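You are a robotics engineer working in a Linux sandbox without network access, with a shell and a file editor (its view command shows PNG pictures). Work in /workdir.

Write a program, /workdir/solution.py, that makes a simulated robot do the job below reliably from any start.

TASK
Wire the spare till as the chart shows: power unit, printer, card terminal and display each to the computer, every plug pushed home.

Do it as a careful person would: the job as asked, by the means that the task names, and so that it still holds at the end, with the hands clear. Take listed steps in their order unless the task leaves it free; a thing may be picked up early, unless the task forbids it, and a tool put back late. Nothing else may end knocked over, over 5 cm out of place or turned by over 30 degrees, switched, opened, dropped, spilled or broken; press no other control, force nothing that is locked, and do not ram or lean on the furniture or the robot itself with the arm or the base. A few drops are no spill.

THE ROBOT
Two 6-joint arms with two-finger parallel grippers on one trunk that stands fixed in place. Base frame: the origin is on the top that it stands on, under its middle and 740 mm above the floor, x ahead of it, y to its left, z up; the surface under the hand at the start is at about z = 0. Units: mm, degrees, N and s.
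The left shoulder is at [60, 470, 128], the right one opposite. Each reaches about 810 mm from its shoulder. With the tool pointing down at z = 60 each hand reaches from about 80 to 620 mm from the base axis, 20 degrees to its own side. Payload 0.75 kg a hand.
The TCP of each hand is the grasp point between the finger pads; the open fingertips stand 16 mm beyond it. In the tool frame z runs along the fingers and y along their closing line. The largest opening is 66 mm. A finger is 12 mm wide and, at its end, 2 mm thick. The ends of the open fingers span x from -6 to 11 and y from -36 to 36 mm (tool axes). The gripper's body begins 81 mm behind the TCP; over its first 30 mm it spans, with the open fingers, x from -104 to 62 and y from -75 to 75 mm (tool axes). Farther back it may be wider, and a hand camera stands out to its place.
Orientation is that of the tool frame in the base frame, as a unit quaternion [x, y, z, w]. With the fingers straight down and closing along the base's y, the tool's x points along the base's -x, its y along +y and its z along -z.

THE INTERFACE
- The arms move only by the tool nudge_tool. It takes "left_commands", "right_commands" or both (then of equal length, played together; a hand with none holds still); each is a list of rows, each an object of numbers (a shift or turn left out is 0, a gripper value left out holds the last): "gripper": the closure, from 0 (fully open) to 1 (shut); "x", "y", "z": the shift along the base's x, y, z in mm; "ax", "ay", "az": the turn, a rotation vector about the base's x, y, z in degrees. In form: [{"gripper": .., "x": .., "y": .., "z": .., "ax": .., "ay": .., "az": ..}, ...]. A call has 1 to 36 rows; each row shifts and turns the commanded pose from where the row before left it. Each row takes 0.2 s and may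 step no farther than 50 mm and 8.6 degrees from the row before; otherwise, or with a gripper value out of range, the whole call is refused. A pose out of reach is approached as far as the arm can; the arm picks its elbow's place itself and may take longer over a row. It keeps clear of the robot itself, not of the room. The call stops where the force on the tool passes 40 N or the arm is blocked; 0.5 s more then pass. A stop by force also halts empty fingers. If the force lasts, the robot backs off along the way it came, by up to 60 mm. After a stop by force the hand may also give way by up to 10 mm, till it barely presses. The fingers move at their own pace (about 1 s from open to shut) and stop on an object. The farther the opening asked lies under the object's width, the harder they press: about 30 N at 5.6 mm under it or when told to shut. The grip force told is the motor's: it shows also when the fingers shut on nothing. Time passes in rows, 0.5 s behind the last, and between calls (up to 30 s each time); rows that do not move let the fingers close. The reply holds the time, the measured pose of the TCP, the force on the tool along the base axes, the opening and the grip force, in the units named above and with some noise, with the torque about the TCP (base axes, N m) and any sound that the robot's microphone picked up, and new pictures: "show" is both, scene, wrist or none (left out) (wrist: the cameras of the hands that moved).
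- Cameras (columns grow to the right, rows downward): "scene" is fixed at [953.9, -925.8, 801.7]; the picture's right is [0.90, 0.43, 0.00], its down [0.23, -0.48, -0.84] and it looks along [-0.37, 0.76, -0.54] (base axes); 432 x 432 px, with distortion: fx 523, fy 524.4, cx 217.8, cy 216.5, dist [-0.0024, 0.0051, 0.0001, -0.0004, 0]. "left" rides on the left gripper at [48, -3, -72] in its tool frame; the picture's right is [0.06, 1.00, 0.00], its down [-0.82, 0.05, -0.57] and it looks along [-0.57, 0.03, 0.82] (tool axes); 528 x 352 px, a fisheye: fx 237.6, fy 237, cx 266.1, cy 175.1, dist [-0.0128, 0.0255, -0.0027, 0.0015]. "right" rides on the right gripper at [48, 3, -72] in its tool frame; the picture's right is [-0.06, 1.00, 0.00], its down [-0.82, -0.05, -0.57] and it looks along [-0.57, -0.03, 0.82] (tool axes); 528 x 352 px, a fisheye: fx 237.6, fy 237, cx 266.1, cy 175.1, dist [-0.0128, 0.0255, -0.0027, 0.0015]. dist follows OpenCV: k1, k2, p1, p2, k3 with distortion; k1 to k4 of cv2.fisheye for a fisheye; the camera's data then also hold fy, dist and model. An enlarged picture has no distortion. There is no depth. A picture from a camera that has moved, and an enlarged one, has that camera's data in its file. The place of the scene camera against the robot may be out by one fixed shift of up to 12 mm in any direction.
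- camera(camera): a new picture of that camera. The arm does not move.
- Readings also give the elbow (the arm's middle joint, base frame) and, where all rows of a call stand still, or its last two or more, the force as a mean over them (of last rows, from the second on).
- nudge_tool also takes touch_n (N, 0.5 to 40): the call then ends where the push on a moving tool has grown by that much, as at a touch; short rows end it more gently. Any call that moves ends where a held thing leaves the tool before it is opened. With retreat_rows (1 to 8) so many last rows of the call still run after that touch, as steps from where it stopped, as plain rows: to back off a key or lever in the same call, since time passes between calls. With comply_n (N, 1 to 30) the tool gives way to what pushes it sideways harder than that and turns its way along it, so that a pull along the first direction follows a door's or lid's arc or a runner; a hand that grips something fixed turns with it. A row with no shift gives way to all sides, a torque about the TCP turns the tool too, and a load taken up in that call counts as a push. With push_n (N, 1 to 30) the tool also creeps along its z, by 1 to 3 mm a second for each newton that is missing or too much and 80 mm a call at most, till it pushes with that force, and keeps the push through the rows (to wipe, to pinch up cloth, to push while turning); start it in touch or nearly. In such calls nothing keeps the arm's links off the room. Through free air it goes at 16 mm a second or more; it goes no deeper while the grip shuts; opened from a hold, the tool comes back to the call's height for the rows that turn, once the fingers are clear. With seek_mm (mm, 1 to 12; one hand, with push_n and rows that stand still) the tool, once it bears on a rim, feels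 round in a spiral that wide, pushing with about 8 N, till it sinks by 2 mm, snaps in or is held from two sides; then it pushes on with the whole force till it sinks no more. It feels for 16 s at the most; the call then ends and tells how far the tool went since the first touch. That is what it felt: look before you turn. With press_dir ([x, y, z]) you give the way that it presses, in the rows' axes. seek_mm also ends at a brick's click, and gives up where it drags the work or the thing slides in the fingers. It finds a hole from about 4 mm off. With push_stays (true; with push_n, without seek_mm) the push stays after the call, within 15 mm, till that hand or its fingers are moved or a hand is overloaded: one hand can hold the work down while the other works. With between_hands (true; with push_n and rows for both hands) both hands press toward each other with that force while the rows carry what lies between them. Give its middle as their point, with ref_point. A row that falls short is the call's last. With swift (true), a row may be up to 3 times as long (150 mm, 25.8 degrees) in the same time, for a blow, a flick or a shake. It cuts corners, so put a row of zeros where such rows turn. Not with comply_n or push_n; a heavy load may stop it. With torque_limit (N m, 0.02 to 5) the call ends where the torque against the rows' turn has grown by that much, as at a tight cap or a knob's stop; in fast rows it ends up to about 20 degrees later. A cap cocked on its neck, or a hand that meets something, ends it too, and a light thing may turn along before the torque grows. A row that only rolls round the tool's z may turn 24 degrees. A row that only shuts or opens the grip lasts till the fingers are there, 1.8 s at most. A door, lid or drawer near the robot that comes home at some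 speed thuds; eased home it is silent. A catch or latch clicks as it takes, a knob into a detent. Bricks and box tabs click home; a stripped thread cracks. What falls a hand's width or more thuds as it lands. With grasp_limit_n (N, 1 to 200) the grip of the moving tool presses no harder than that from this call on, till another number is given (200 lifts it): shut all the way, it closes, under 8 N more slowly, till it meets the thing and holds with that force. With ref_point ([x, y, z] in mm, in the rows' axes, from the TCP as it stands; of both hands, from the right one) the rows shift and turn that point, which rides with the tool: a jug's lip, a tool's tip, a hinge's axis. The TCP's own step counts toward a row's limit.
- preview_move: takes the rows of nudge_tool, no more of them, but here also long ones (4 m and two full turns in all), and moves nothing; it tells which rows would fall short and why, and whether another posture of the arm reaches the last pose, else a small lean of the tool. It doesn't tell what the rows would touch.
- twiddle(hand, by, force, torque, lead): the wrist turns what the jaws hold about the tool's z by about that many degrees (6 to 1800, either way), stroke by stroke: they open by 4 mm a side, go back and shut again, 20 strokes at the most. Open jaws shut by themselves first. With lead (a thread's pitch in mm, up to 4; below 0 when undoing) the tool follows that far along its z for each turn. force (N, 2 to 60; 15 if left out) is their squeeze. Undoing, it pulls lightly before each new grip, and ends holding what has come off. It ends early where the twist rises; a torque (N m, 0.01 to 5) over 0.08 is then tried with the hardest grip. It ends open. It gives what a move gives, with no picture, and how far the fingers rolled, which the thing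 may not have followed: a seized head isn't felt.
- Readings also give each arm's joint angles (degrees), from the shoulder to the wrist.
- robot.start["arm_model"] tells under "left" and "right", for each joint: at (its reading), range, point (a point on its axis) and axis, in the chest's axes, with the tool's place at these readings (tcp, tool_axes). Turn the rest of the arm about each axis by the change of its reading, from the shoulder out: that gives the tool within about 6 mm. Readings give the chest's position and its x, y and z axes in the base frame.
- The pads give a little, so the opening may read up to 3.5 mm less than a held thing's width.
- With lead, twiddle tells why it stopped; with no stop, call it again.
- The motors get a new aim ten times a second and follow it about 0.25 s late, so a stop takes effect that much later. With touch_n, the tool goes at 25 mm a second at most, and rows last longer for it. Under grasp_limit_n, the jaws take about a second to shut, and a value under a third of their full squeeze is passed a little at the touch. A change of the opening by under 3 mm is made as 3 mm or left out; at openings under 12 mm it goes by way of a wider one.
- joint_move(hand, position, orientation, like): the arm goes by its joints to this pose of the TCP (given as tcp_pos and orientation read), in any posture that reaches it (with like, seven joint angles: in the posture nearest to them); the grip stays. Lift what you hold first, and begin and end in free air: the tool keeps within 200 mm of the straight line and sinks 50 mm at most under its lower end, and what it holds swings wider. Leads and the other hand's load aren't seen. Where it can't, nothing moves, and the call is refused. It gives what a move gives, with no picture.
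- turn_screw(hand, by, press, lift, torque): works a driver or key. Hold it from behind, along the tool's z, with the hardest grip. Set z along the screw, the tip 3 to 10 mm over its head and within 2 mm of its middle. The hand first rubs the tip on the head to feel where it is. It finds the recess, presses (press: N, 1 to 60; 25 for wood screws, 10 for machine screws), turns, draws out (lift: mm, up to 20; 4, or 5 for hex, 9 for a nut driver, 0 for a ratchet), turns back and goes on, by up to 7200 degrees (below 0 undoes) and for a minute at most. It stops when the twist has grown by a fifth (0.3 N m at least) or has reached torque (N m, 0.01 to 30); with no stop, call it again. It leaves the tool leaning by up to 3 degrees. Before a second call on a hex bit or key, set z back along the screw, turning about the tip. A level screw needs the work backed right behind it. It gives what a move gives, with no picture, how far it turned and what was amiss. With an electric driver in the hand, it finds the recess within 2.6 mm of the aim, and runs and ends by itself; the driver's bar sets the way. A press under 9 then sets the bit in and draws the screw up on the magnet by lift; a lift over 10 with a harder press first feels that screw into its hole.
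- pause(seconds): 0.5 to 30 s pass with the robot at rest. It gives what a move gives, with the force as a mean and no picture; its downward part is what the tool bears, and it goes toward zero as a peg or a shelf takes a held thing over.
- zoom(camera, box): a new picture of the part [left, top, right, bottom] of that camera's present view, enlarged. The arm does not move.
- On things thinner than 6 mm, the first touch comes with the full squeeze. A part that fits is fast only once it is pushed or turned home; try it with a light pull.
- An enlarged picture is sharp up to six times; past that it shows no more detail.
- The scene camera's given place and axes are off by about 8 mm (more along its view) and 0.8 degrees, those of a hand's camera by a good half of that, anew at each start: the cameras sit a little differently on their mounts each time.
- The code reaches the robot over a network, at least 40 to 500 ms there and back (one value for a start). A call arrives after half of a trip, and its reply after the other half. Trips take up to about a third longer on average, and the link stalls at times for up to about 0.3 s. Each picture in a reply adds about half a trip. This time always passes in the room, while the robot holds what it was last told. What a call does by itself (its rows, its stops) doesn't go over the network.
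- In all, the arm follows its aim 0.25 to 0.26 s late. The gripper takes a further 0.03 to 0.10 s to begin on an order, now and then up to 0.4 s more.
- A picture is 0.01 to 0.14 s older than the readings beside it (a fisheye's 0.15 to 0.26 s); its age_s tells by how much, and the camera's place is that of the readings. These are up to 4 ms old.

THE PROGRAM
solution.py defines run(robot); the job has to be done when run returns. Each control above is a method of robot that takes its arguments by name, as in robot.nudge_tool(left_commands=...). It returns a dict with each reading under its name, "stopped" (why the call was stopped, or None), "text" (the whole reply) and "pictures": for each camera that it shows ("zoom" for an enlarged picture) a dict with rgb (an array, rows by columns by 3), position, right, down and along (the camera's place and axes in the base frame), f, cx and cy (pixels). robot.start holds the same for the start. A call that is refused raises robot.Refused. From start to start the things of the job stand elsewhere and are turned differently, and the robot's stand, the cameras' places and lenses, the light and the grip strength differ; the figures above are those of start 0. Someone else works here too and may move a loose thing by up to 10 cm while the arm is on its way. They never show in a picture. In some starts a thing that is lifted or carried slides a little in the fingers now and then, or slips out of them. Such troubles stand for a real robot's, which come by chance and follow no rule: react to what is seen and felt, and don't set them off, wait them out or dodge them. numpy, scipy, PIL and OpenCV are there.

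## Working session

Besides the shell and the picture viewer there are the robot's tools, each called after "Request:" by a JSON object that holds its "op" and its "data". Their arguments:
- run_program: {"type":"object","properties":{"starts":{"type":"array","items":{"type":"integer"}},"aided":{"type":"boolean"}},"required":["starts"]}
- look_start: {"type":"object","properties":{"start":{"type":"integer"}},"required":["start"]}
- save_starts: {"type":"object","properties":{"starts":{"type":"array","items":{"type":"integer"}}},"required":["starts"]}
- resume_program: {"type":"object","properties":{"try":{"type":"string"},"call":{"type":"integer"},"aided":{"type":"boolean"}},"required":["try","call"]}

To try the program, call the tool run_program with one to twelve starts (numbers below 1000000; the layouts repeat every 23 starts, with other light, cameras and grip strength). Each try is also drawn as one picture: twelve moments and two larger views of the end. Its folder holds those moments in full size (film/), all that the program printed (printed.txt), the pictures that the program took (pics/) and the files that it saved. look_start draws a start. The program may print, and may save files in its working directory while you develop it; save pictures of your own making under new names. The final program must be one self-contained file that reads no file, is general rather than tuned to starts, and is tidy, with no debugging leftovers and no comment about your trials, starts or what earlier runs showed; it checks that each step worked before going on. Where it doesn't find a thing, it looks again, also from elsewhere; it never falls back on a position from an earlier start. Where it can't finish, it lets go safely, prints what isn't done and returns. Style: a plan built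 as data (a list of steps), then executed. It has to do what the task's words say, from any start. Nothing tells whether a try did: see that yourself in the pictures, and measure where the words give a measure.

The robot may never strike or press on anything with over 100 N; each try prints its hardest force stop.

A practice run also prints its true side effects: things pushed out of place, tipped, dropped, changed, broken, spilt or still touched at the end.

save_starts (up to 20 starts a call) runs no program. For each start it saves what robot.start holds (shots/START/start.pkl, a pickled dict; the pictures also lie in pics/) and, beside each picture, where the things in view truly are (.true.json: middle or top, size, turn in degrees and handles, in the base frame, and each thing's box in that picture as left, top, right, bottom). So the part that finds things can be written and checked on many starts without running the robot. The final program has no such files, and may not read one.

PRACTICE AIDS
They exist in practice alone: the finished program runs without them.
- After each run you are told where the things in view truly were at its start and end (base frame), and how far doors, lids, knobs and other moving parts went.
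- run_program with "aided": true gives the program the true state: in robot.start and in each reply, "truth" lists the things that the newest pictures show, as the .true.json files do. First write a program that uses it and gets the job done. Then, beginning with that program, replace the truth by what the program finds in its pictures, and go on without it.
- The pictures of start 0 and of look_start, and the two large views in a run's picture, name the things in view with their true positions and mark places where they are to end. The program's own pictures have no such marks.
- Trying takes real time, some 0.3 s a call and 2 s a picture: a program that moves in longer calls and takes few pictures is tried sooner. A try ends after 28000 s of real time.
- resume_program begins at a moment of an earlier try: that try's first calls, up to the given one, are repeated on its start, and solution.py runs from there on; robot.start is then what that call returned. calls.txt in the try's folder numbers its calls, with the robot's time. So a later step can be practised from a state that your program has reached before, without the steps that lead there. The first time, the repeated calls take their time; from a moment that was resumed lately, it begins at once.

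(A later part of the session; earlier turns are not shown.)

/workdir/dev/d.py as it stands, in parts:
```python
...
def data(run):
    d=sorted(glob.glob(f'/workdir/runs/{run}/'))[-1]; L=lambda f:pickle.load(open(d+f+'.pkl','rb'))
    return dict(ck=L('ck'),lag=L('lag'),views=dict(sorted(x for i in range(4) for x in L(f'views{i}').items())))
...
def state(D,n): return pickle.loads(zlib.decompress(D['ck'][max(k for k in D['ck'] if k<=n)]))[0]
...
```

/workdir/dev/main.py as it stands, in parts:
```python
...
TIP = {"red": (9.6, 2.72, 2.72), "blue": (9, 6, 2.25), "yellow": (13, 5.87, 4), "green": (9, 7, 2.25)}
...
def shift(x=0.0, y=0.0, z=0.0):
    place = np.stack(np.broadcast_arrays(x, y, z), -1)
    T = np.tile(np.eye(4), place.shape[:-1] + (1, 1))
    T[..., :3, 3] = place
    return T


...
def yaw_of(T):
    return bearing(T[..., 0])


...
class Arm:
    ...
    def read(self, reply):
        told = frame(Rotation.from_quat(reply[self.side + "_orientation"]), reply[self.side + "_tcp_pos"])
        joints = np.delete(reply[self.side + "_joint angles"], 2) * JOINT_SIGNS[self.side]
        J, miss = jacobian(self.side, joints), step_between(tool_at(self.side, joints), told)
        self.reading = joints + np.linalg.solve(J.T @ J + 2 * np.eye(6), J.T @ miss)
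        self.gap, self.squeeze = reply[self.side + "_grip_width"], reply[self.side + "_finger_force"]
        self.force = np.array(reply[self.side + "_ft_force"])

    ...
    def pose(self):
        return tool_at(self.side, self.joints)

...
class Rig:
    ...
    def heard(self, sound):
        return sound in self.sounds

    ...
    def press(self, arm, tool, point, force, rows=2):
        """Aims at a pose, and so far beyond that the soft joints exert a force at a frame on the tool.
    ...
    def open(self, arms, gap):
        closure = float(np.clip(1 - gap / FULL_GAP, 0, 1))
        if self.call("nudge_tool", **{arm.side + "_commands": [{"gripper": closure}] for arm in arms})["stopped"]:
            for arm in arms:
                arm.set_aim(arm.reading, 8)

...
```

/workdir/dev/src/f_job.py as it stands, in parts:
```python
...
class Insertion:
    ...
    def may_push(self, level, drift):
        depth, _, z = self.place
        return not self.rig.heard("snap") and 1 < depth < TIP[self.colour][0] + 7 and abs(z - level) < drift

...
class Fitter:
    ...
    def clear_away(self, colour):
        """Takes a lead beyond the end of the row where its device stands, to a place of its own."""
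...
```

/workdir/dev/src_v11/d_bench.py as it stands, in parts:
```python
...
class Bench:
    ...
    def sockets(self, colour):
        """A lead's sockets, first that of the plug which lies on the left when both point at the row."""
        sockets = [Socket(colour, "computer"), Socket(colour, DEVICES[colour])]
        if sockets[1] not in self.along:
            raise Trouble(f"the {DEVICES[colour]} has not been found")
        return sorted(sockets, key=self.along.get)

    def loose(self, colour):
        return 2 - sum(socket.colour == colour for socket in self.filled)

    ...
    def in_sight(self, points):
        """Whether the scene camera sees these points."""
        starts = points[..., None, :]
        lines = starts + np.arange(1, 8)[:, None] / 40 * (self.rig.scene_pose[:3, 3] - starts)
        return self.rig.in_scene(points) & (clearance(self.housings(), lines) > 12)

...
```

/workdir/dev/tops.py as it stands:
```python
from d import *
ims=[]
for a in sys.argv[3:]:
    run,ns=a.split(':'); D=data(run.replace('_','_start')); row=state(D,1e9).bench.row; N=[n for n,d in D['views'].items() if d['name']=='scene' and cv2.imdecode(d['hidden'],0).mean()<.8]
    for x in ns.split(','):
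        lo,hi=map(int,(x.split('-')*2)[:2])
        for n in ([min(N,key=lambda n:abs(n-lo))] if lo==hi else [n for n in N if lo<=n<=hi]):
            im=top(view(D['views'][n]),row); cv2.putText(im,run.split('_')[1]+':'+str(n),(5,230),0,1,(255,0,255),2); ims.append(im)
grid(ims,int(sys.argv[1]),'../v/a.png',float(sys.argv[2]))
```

View /workdir/v/a.png

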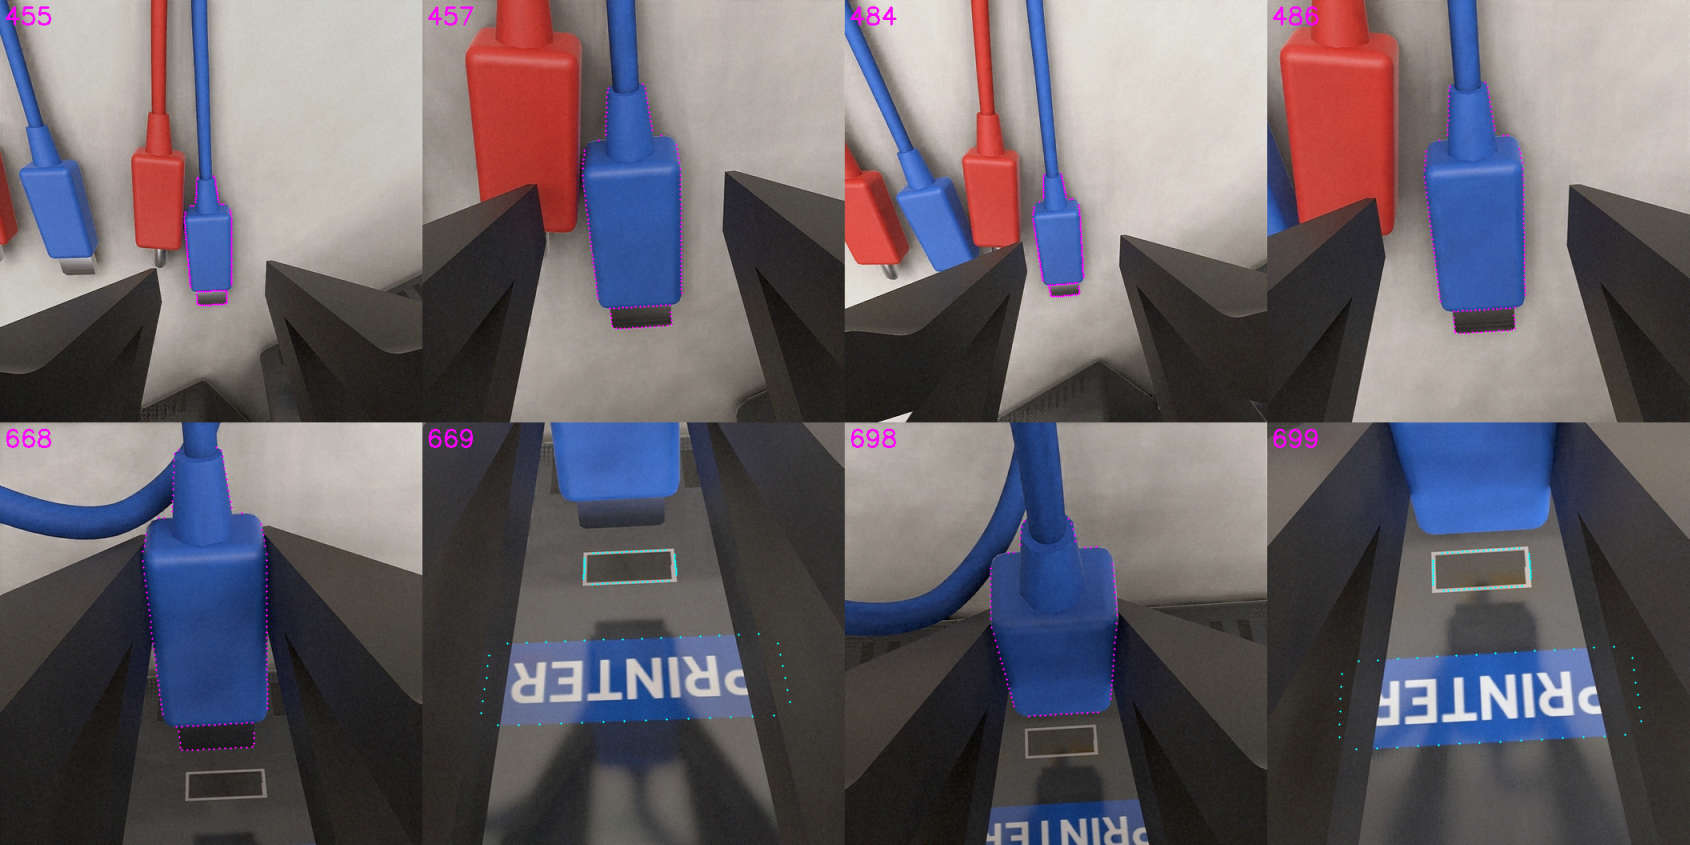

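```bash
cd /workdir/dev; grep -E 'STEP|HAUL|PRINT' ../runs/078_start320/log.txt | sed -n '/STEP 8/,/STEP 11/p' | cut -c1-150; python tops.py 8 0.8 078_320:230-450
```

```text
229 t394 == STEP 8 clear the blue lead away
241 t400 HAUL left blue 0.43 0.43 [659.5 256.7] [ 0. -90. 12.] to TUG False
274 t448 HAUL left blue 1.99 0.25 [533.1 270.3] [12.6 90. 0. ] to [549. 186. 75.] False
306 t508 HAUL right blue 0.90 0.12 [490.5 -36.6] [ 4. 90. 0.] to [ 501. -354. 120.] True
327 t572 == STEP 9 clear the red lead away
339 t578 HAUL left red 1.88 0.12 [596.8 407.3] [-9.2 90. 0. ] to [489. 207. 90.] False
371 t635 HAUL right red 1.14 0.14 [488.6 -20.8] [-2.4 90. 0. ] to [ 426. -433. 150.] True
393 t703 == STEP 10 lay the blue lead before its sockets
418 t740 HAUL right blue 5.06 1.97 [ 595.6 -555.7] [-48. -90. 0.] to [503. -74. 135.] True
437 t788 == STEP 11 connect the printer
```

View /workdir/v/a.png

```text
read_image /workdir/v/a.png failed: ret.returncode=1, ret.stderr=b'convert: the picture is 4480x190 pixels; each side may be at most 4096\n'
```

```bash
cd /workdir/dev; python tops.py 2 1.0 078_320:230-450
```

```text
(no output)
```

View /workdir/v/a.png

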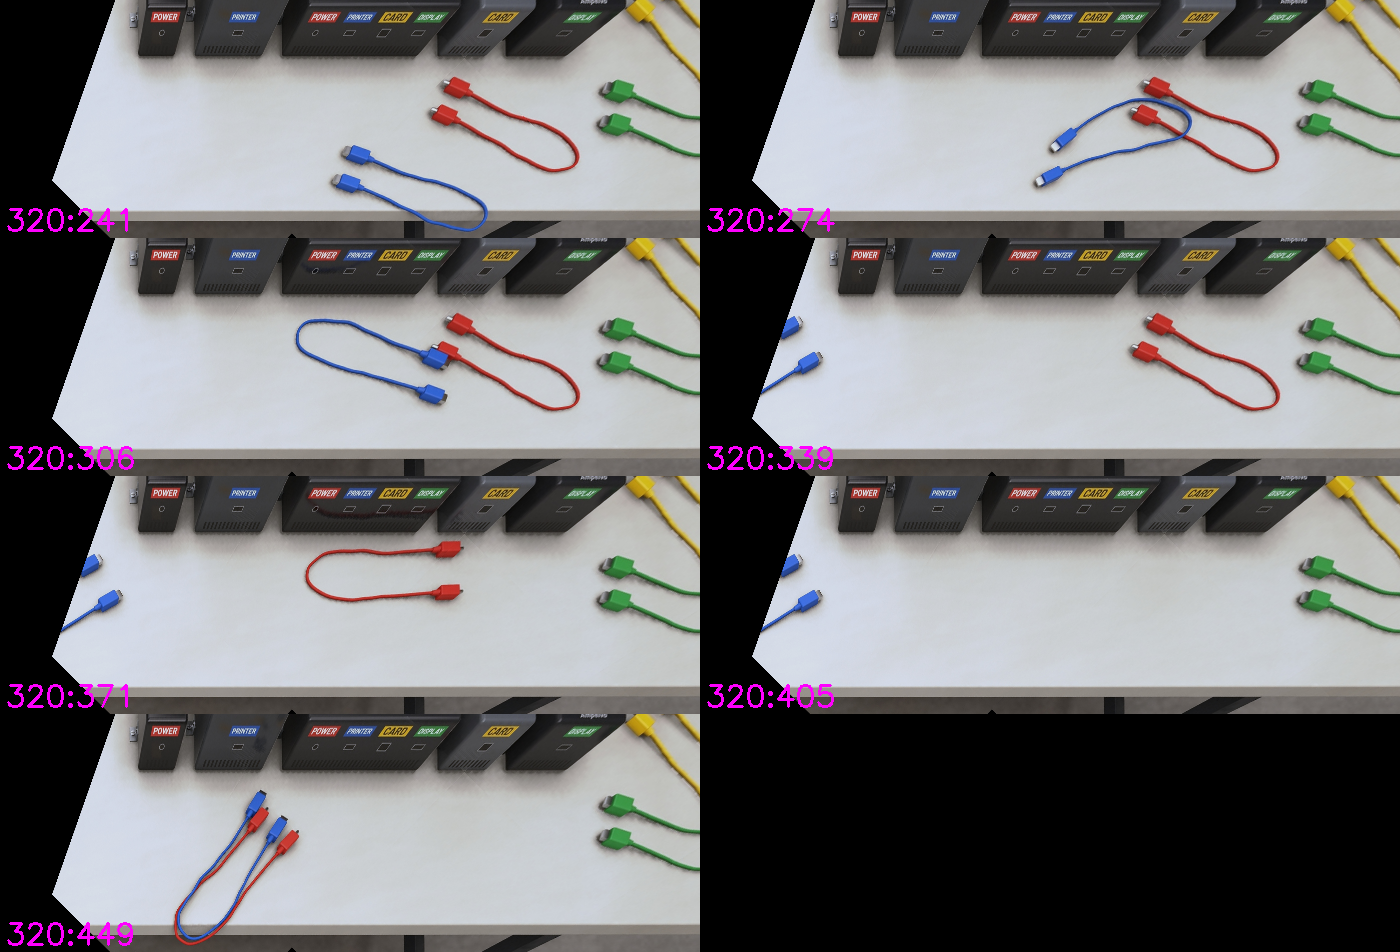

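```bash
cd /workdir/dev; grep -n 'def clutter' -A12 src/d_bench.py; grep -n 'laid' src/*.py; grep -n 'def in_sight' -A6 src/d_bench.py; for r in ../runs/078_*; do echo -n "${r##*start}: "; grep -E 'STEP|HAUL' $r/log.txt | sed -n '/STEP 6/,/STEP 10/p' | grep True | sed 's/.*HAUL [a-z]* \([a-z]*\) \([0-9.]*\).* to /\1 \2/; s/True//' | tr '\n' ' '; echo; done
```

```text
209:    def clutter(self, colour):
210-        """A tree of the points where other leads lie, and of where cords come out of sockets."""
211-        points = [self.laid.get(each, cord) if len(cord) < 200 else cord
212-                  for each, cord in self.cords.items() if each != colour]
213-        points += [apply(self.socket_pose(socket), lattice(range(-90, 0, 5), [0], [0])) for socket in self.filled]
214-        return cKDTree(np.concatenate(points)[:, :2])
215-
216-    def trace(self, colour):
217-        """A tree of a loose lead's points, the run of cord from each to the nearer plug, and which that is."""
218-        cord = self.cords[colour]
219-        if len(cord) < 50:
220-            return None
221-        thickest = cord[cKDTree(cord).query_ball_point(cord, 9, return_length=True).argmax()]
src/d_bench.py:24:        self.plugs, self.cords, self.laid = [], {}, {}
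src/d_bench.py:211:        points = [self.laid.get(each, cord) if len(cord) < 200 else cord
src/e_grips.py:226:# In the frame of a slack lead, which is between its plugs: its points, and the way of its bend as it is laid.
src/e_grips.py:257:    """Plans how a whole lead is lifted by its bend and laid down slack, clear of the others."""
src/f_job.py:372:        targets = ends_and_middle(np.r_[bench.cords[colour], bench.laid.get(colour, [sweep.mean(0)])])
src/f_job.py:522:            self.bench.laid[colour] = apply(haul.lay, SLACK_LEAD)
54:    def in_sight(self, points):
55-        """Whether the scene camera sees these points."""
56-        starts = points[..., None, :]
57-        lines = starts + np.arange(1, 8)[:, None] / 40 * (self.rig.scene_pose[:3, 3] - starts)
58-        return self.rig.in_scene(points) & (clearance(self.housings(), lines) > 12)
59-
60-    def housings(self):
1033: green 0.95[522. 467. 255.]  yellow 1.14[402. 528. 225.]  blue 0.70[ 517. -353. 60.]  red 1.16[ 397. -392. 45.]  
297: green 0.64[506. 467. 240.]  yellow 0.95[371. 528. 225.]  blue 0.73[ 517. -353. 60.]  red 1.20[ 396. -393. 45.]  
313: green 0.94[457. 419. 255.]  yellow 1.10[547. 418. 255.]  blue 0.66[ 484. -421. 120.]  red 1.16[ 364. -441. 120.]  
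315: green 0.75[454. 422. 240.]  yellow 0.90[319. 482. 225.]  blue 0.77[ 484. -398. 90.]  red 1.11[ 364. -458. 135.]  
320: green 0.64[520. 466. 255.]  yellow 1.13[340. 527. 225.]  blue 0.90[ 501. -354. 120.]  red 1.14[ 426. -433. 150.]  
322: green 1.00[508. 441. 240.]  yellow 1.37[403. 461. 240.]  blue 0.71[ 525. -399. 60.]  red 1.37[ 555. -419. 105.]  
338: green 0.87[454. 421. 255.]  yellow 1.08[349. 481. 225.]  blue 0.59[ 483. -399. 90.]  red 0.86[ 378. -439. 60.]  
343: green 1.03[506. 447. 240.]  yellow 1.49[431. 527. 225.]  blue 0.99[ 487. -373. 120.]  red 1.35[ 352. -392. 120.]  
366: green 1.01[522. 466. 255.]  yellow 1.01[418. 507. 240.]  blue 0.71[ 517. -354. 60.]  red 1.01[ 547. -374. 105.]  
389: green 0.91[506. 446. 240.]  yellow 0.96[402. 527. 225.]  blue 0.81[ 516. -334. 60.]  red 1.60[ 380. -373. 60.]  
412: green 0.92[507. 466. 240.]  yellow 1.14[403. 526. 225.]  blue 0.70[ 516. -354. 60.]  red 1.24[ 396. -394. 45.]  
435: green 0.77[509. 467. 314.]  yellow 1.29[569. 486. 254.]  blue 0.80[ 516. -354. 59.]  red 1.44[ 306. -392. 119.]  
```

```bash
cd /workdir/dev; python - <<'E'
p='src/d_bench.py'; s=open(p).read()
old='''        """A tree of the points where other leads lie, and of where cords come out of sockets."""
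        points = [self.laid.get(each, cord) if len(cord) < 200 else cord
                  for each, cord in self.cords.items() if each != colour]
'''
new='''        """A tree of the points where other leads are seen, were laid out of sight, or come out of sockets."""
        points = [cord for each, cord in self.cords.items() if each != colour]
        points += [lead if len(self.cords[each]) < 200 else lead[~self.in_sight(lead)]
                   for each, lead in self.laid.items() if each != colour and self.loose(each)]
'''
assert old in s
open(p,'w').write(s.replace(old,new))
E
grep -n 'def loose' -A4 src/d_bench.py; grep -n 'def forget_leads' -A4 src/d_bench.py; sed -n 1,215p src/f_job.py
```

```text
36:    def loose(self, colour):
37-        return 2 - sum(socket.colour == colour for socket in self.filled)
38-
39-    def socket_pose(self, socket):
40-        return self.row @ flat(0, self.along[socket], SOCKET_Z, 180)
183:    def forget_leads(self):
184-        self.plugs, self.cords = [], {colour: np.zeros((0, 3)) for colour in COLOURS}
185-
186-    def cord_points(self, view, colour, within):
187-        """What a view shows of a lead, less specks and what is off the table. One that is plugged in sags."""
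# -------------------------------------------------------------------------------------------- skills

CHART_ASIDE = flat(122, 0, 0, 0)  # between the shoulders, where it leaves both arms the most room
CARRY_Z = 82.0  # a held plug passes over those that are plugged in
TWIRL_Z = 170.0  # a held plug turns right round above its cord
FIRM_PUSH = 30.0  # N
FLUSH = 1.7  # how far a plug that is home may seem to stand out
# What each hand looks at to learn its errors, in the row's frame and on its own side.
CALIBRATION_TARGETS = ((0, 250, 50), (0, 60, 50), (130, 30, 0), (130, 220, 0), (0, 160, 50), (0, -20, 50))
GRIP_TOLERANCE = (1, 1.5, 1, 3, 2, 3)
LOOSE_HOLD, KNOWN_HOLD = (5, 1, 4, 1, 8, 1), (3, .5, 2, .5, 6, .5)  # how far a plug may sit off in the fingers


class Insertion:
    """Guides a held plug into its socket."""

    def __init__(self, bench, arm, socket, hold):
        self.rig, self.bench, self.arm, self.socket, self.colour = bench.rig, bench, arm, socket, socket.colour
        self.hold, self.pose = hold, bench.socket_pose(socket)
        self.tilt = best_entry(bench, arm, socket, hold)[1]
        self.drag, self.pushes, self.pitches = arm.force, 0, cycle((0, -2, 2, -4))
        self.stretched = arm.reach_room(self.tool(3)) < 35

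    @property
    def feasible(self):
        return best_entry(self.bench, self.arm, self.socket, self.hold)[0] < 4

    @property
    def tip(self):
        return inverse(self.hold) @ tip_of(self.colour)

    @property
    def place(self):
        """Where the tip is, in the socket's frame."""
        return (inverse(self.pose) @ self.arm.pose @ self.tip)[:3, 3]

    def tool(self, depth, y=0.0, z=0.0, pitch=0.0):
        """The tool's pose for a place of the tip, pitched further where the elbow would be too straight to steer."""
        tools = self.pose @ shift(depth, y, z) @ turn(Y, pitch + np.arange(0, 15, 0.25)) @ self.tilt @ inverse(self.tip)
        home = TIP[self.colour][0]
        room = np.interp(depth, (-11, 0, home, home + 10), (1.5, 8.3, 11, 17.2))
        return tools[np.minimum(self.arm.reach_room(tools), room).argmax()]

    def see_socket(self, search, spread):
        arm = self.arm
        view = self.rig.hand_view(arm, arm.box_round(apply(self.pose, [0, 0, 10]), 26 + search))
        view.hidden |= view.cover([apply(arm.pose @ inverse(self.hold), corners) for corners in
                                   (CORNERS * BODY[self.colour], plug_solids(self.colour)[2][0])], 5)
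        pose, share = fit_socket(view, self.colour, self.pose, search, np.repeat([spread, spread / 30], 3))
        if share > 0.45:
            self.pose = pose
            self.bench.note(arm, view, apply(pose, [0, 0, LABEL_UP]), self.socket)
        return share > 0.45

    def sight(self):
        """Comes nearer in steps, looking at the plug and the socket. Tells whether the socket was made out."""
        seen, holds = 0, [self.hold]
        for depth in (-23, -16, -10):
            self.rig.glide(self.arm, self.tool(depth), 5)
            holds.append(see_hold(self.rig, self.arm, self.colour, holds[0], KNOWN_HOLD))
            self.hold = medoid(holds)
            if not self.feasible:
                return False
            seen += self.see_socket(*((12, 8), (4, 3), (3, 2))[seen])
        return seen > 1

    def line_up(self, offset):
        for depth in (-6, -3, -1, -9, -6, -3, -1, -9, -5, -2):
            self.rig.glide(self.arm, self.tool(depth, *offset), 5)
            DBG("near", self.place)
            if self.place[0] > -4.5 and np.abs(self.place[1:] - offset).max() < 0.6:
                return

    def enter(self, offset):
        """Feels for the opening with a light push. Tells whether the tip went in."""
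        self.line_up(offset)
        self.drag = self.arm.force
        for force, rows in ((1.2, 5), (4, 2), (7, 2), (10, 2)):
            goal = self.tool(2.5 + self.stretched * force / 4, *offset)
            stopped = self.rig.press(self.arm, goal, self.tip, force * self.pose[:3, X], rows)
            DBG("enter", int(force - 1), self.place)
            if stopped or self.place[0] > 3:
                break
        return self.place[0] > 2.2

    def may_push(self, level, drift):
        depth, _, z = self.place
        return not self.rig.heard("snap") and 1 < depth < TIP[self.colour][0] + 7 and abs(z - level) < drift

    def push_steadily(self):
        """Pushes in long strokes that only bend the elbow, since a stretched arm rears when its joints turn back."""
        _, y, level = self.place
        for beyond, force in ((-2.5, 12), (0, 18), (1.5, 22), (3, 26)):
            goal = self.tool(TIP[self.colour][0] + beyond, y, np.clip(level, -0.8, 0.5))
            if not self.may_push(level, 4) or self.rig.press(self.arm, goal, self.tip, force * self.pose[:3, X], 5):
                return
            DBG("push", force, untwist(inverse(self.pose) @ self.arm.pose @ self.tip), (self.drag - self.arm.force) @ self.pose[:3, :3], self.rig.sounds, "steady")

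    def push_rocking(self, pitch):
        """Pushes ever harder, keeping the plug level and at last rocking it."""
        arm, inward, level, rocking = self.arm, self.pose[:3, X], self.place[2], cycle((-2.5, 0, 2.5, 0))
        force, trim = 8.0, np.zeros(3)
        for _ in range(16):
            if not self.may_push(level, 8):
                return
            depth, y, z = self.place
            dip = np.clip(2 * (z - level), -5, 5)
            goal = self.tool(depth + 1.5, y, z, pitch - dip + (next(rocking) if force > 18 else 0))
            stopped = self.rig.press(arm, goal, self.tip, force * inward + trim)
            DBG("push", force, untwist(inverse(self.pose) @ arm.pose @ self.tip), (self.drag - arm.force) @ self.pose[:3, :3], self.rig.sounds)
            trim = np.clip(trim + 0.5 * np.clip(force * inward - (self.drag - arm.force), -6, 6), -8, 8)
            if stopped:
                force, trim = 14.0, np.zeros(3)
            elif self.place[0] < depth + 1.2:
                force = min(force + (4 if force < 18 else 2.5), FIRM_PUSH)

    def push_home(self):
        """Pushes in another way each time. Tells whether the plug snapped home."""
        self.pushes += 1
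        if self.stretched and self.pushes % 2:
            self.push_steadily()
        else:
            self.push_rocking(next(self.pitches))
        if self.rig.heard("snap"):  # the catch may take before the plug is quite flush
            self.rig.press(self.arm, shift(*1.5 * self.pose[:3, X]) @ self.arm.pose, self.tip, 14 * self.pose[:3, X])
            DBG("after", untwist(inverse(self.pose) @ self.arm.pose @ self.tip), (self.drag - self.arm.force) @ self.pose[:3, :3])
        self.rig.press(self.arm, self.arm.pose, self.tip, np.zeros(3))
        return self.rig.heard("snap")

    def withdraw(self):
        """Draws out a plug that has not snapped. Tells whether it came out under a light pull."""
        for force in (0, 4, 8, 12):
            if self.place[0] > 1:
                self.rig.press(self.arm, self.tool(self.place[0] - 5), self.tip, -force * self.pose[:3, X], 4)
        return self.place[0] < 3

    def run(self):
        """Tells whether the plug is home. If it is not, it is still held, outside the socket if it came out."""
        self.rig.sounds, outside = "", self.place[0] < 1
        for offset in ((0, 0), (0, 0), (0, 1), (0, -1), (1, 0), (-1, 0)):
            if outside and not (self.feasible and self.sight()):
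                continue
            if (not outside or self.enter(offset)) and self.push_home():
                return True
            outside = self.withdraw()
            if outside:
                self.rig.glide(self.arm, self.tool(-20), 4)
                self.rig.fix_aim(self.arm)
                self.hold = see_hold(self.rig, self.arm, self.colour, self.hold, LOOSE_HOLD)
        return False


def see_hold(rig, arm, colour, hold, spread):
    """Measures how a plug sits in the fingers. Gives the tool's pose in the plug's frame."""
    view = rig.hand_view(arm, arm.box_round(apply(arm.pose @ inverse(hold), [2, 0, 0]), 30))
    fits = []
    for along, pitch in ((0, 0), (-6, 0), (6, 0), (0, -15), (0, 15), (0, -35), (0, 35)):
        fits.append(refine_plug(view, colour, arm.pose @ inverse(hold) @ shift(along) @ turn(Y, pitch), spread))
        if fits[-1][1] > 0.7:
            break
    plug, share, _ = max(fits, key=lambda fit: fit[1])
    if share < 0.4 or arm.gap < 8:
        raise Trouble("the plug is not in the fingers")
    return inverse(plug) @ arm.pose


class Fitter:
    """Does the steps of the plan."""

    def __init__(self, robot):
        self.rig = Rig(robot)
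        self.bench = Bench(self.rig)
        self.chart_home, self.snags = None, dict.fromkeys(COLOURS, 0)
        self.doubtful = set()  # sockets in which a plug may have been left without a snap
        self.setbacks, self.dice = 0, np.random.default_rng(0)

    def chance(self, count):
        """Noise for the planners' costs, so that what has failed is tried in another way."""
        return 0.2 * min(self.setbacks, 4) * self.dice.random(count)

    def attempt(self, purpose, skill, arguments, tries):
        """Does a step, and again if it fails. Tells whether it worked."""
        self.setbacks = 0
        for _ in range(tries):
            try:
                skill(self, *arguments)
                return True
            except (Trouble, self.rig.robot.Refused) as trouble:
                print(f"Setback in trying to {purpose}: {trouble}")
                self.setbacks += 1
                self.let_go()
        return False

    # Getting about

    def travel(self, arm, tool, pace=28, floor=0):
        """Goes up as far as needed, across or round a corner, and down to a pose. The other arm makes way first."""
        for other in self.rig.arms:
            if other is not arm and length(tool[:3, 3] - tool_at(arm.side, arm.rest)[:3, 3]) > 1:
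                self.park(other)
        boxes, ends = self.bench.obstacles(), np.array([arm.pose, tool])
        ways = []
        for corner, level in product((0, 1, 2), max(min(ends[:, 2, 3]), floor) + np.r_[0:260:15]):
            up, over = joints_for(arm.side, shift(z=np.maximum(level - ends[:, 2, 3], 0)) @ ends)
            via = (up, np.r_[over[0], up[1:]], np.r_[up[0], over[1:]])[corner]
            passed = np.r_[arm.course(up, via, 12), arm.course(via, over, 12)]
            room = arm_clearance(boxes, arm.side, passed, arm.gap).min()
            ways.append((min(room, 16) - level / 200 - 6 * (corner > 0), [up, via, over]))
            if room > 16:
                break
        here = arm.joints
        for stop in max(ways, key=lambda way: way[0])[1] + [joints_for(arm.side, tool)]:
            if np.abs(stop - here).max() > 0.3:
                self.rig.follow({arm: arm.course(arm.joints, stop, pace)}, 0)
            here = stop
```

```bash
cd /workdir/dev; cat > rim.py <<'E'
import glob,re,numpy as np
rows=[]
for f in sorted(glob.glob('/workdir/runs/0[5-7]*/log.txt')):
    L=open(f).read().split('\n'); col=None; cur=None
    for l in L:
        w=l.split()
        if len(w)<3: continue
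        if w[2]=='PLUG': col=w[4][1:]; side=w[3]
        if w[2]=='near':
            if cur and cur['e']: rows.append(cur)
            cur=dict(f=f.split('/')[-2],n=w[0],col=col,e=[],p=[],snap=False)
        if cur is None: continue
        if w[2]=='enter': cur['e'].append([float(x) for x in re.search(r'\[(.*?)\]',l).group(1).split()])
        if w[2]=='push':
            cur['p'].append([float(w[3])]+[float(x) for x in re.search(r'\[(.*?)\]',l).group(1).split()]); cur['steady']='steady' in l
        if w[2]=='!' and 'snap' in l: cur['snap']=True
    if cur and cur['e']: rows.append(cur)
print(len(rows),sum(r['snap'] for r in rows))
P=[r for r in rows if r['p']]
print(len(P),sum(r['snap'] for r in P))
for lo,hi in ((0,2.2),(2.2,2.6),(2.6,3.0),(3.0,3.4),(3.4,20)):
  for a,b in ((0,1),(1,1.5),(1.5,1.9),(1.9,20)):
    S=[r for r in P if lo<r['e'][-1][0]<=hi and a<=max(abs(r['e'][-1][1]),abs(r['e'][-1][2]))<b]
    if S: print((lo,hi),(a,b),len(S),sum(r['snap'] for r in S))
print('stuck at <3.6 after 16N:')
for r in P:
    q=[p for p in r['p'] if p[0]>=16]
    if q and q[0][1]<3.8: print(r['f'],r['n'],r['col'],r['snap'],r['steady'],r['e'][-1],[p[1] for p in r['p']])
E
python rim.py | cut -c1-200
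```

```text
811 751
782 751
(2.2, 2.6) (0, 1) 18 16
(2.2, 2.6) (1, 1.5) 2 2
(2.2, 2.6) (1.5, 1.9) 1 1
(2.2, 2.6) (1.9, 20) 1 0
(2.6, 3.0) (0, 1) 80 78
(2.6, 3.0) (1, 1.5) 8 6
(2.6, 3.0) (1.5, 1.9) 2 1
(2.6, 3.0) (1.9, 20) 3 0
(3.0, 3.4) (0, 1) 261 258
(3.0, 3.4) (1, 1.5) 27 25
(3.0, 3.4) (1.5, 1.9) 7 6
(3.0, 3.4) (1.9, 20) 5 4
(3.4, 20) (0, 1) 324 317
(3.4, 20) (1, 1.5) 31 28
(3.4, 20) (1.5, 1.9) 4 2
(3.4, 20) (1.9, 20) 8 7
stuck at <3.6 after 16N:
058_start244 555 blue True False [3.0, -0.2, -0.2] [2.9, 3.0, 3.0, 2.7, 10.5, 12.3]
067_start276 579 blue False False [3.1, -1.8, 0.7] [3.0, 3.0, 2.9, 3.2, 3.2, 3.5, 4.5, 6.7]
067_start279 893 green False True [2.4, 0.0, 0.5] [2.8, 3.5]
067_start281 314 blue False False [3.0, -1.6, 0.5] [2.9, 3.1, 3.1, 2.9, 2.7, 3.6, 3.5, 3.5, 3.4, 4.1, 6.9, 11.2, 9.7, 9.7, 7.3, 10.2]
072_start291 903 green False True [2.7, 0.6, -2.3] [2.7, 3.4, 8.0]
072_start299 566 blue False True [2.8, 0.2, 4.3] [3.0, 3.0, 4.1]
078_start320 671 blue False False [2.5, -2.1, 0.2] [2.5, 2.5, 2.4, 2.8, 2.9, 3.1, 4.8, 5.7, 10.7]
```

```bash
cd /workdir/dev; python - <<'E'
p='src/f_job.py'; s=open(p).read()
def sub(a,b):
    global s
    assert s.count(a)==1,a
    s=s.replace(a,b)
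sub('''    def may_push(self, level, drift):
        depth, _, z = self.place
        return not self.rig.heard("snap") and 1 < depth < TIP[self.colour][0] + 7 and abs(z - level) < drift
''','''    def may_push(self, force, level, drift):
        """Whether the plug is still on its way in. One that may rest on the rim gets no hard push."""
        (depth, _, z), least = self.place, 3.8 if force > 19 else 1
        return not self.rig.heard("snap") and least < depth < TIP[self.colour][0] + 7 and abs(z - level) < drift
''')
sub('''        _, y, level = self.place
        for beyond, force in''','''        inward, (_, y, level) = self.pose[:3, X], self.place
        for beyond, force in''')
sub('''if not self.may_push(level, 4) or self.rig.press(self.arm, goal, self.tip, force * self.pose[:3, X], 5):''','''if not self.may_push(force, level, 4) or self.rig.press(self.arm, goal, self.tip, force * inward, 5):''')
sub('''self.may_push(level, 8)''','''self.may_push(force, level, 8)''')
open(p,'w').write(s)
E
./mk.sh ''; python - <<'E'
# replay the planning of the red lead's place in the state where it was laid on the blue one
import d, numpy as np, main as M
D=d.data('078_start320')
print(sorted(k for k in D['ck'] if 320<k<400))
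F=d.state(D,371)
class Stop(Exception): pass
def haul(colour,h): print('lay',h.lay[:3,3],M.yaw_of(h.lay),'bend',(h.lay@M.shift(-M.BEND_BACK))[:3,3],h.cost); raise Stop
F.haul=haul; F.find_lead=lambda *a,**k:True
try: F.clear_away('red')
except Stop: pass
E
./final.sh; python un.py; awk 'length>120' ../solution.py; diff ../solution.py ../runs/075_start1024/solution.py; rm -rf src_v12; cp -r src src_v12
```

```text
[327, 339, 371, 393]
lay [ 426.   -433.17    0.  ] 44.7396876311294 bend [ 264.05 -593.66    0.  ] 1.1760653986375502
0
2369 solution.py
set()
1135,1138c1135,1137
<         """A tree of the points where other leads are seen, were laid out of sight, or come out of sockets."""
<         points = [cord for each, cord in self.cords.items() if each != colour]
<         points += [lead if len(self.cords[each]) < 200 else lead[~self.in_sight(lead)]
<                    for each, lead in self.laid.items() if each != colour and self.loose(each)]
---
>         """A tree of the points where other leads lie, and of where cords come out of sockets."""
>         points = [self.laid.get(each, cord) if len(cord) < 200 else cord
>                   for each, cord in self.cords.items() if each != colour]
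1217d1215
< LONG_WAY = 190.0  # a greater turn of the wrist twists the cord, so it is the last resort
1413c1411
<             if cost < 0.6 + detour and (abs(roll - entry.roll) < LONG_WAY or detour > 1.4):
---
>             if cost < 0.6 + detour and abs(roll - entry.roll) < 190:
1605d1602
< TWIRL_Z = 170.0  # a held plug turns right round above its cord
1684,1687c1681,1683
<     def may_push(self, force, level, drift):
<         """Whether the plug is still on its way in. One that may rest on the rim gets no hard push."""
<         (depth, _, z), least = self.place, 3.8 if force > 19 else 1
<         return not self.rig.heard("snap") and least < depth < TIP[self.colour][0] + 7 and abs(z - level) < drift
---
>     def may_push(self, level, drift):
>         depth, _, z = self.place
>         return not self.rig.heard("snap") and 1 < depth < TIP[self.colour][0] + 7 and abs(z - level) < drift
1691c1687
<         inward, (_, y, level) = self.pose[:3, X], self.place
---
>         _, y, level = self.place
1694c1690
<             if not self.may_push(force, level, 4) or self.rig.press(self.arm, goal, self.tip, force * inward, 5):
---
>             if not self.may_push(level, 4) or self.rig.press(self.arm, goal, self.tip, force * self.pose[:3, X], 5):
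1702c1698
<             if not self.may_push(force, level, 8):
---
>             if not self.may_push(level, 8):
2241,2243c2237
<         tool = shift(z=15) @ insertion.tool(-24)
<         long_way = abs(joints_for(arm.side, tool)[5] - arm.joints[5]) > LONG_WAY
<         self.travel(arm, tool, 16, TWIRL_Z if long_way else CARRY_Z)
---
>         self.travel(arm, shift(z=15) @ insertion.tool(-24), 16, CARRY_Z)
2342c2336
<     cleared, near = (far + near, ["blue", "red"]) if cramped else (far, near)
---
>     cleared, near = (far + near[:1], near[::-1]) if cramped else (far, near)
```

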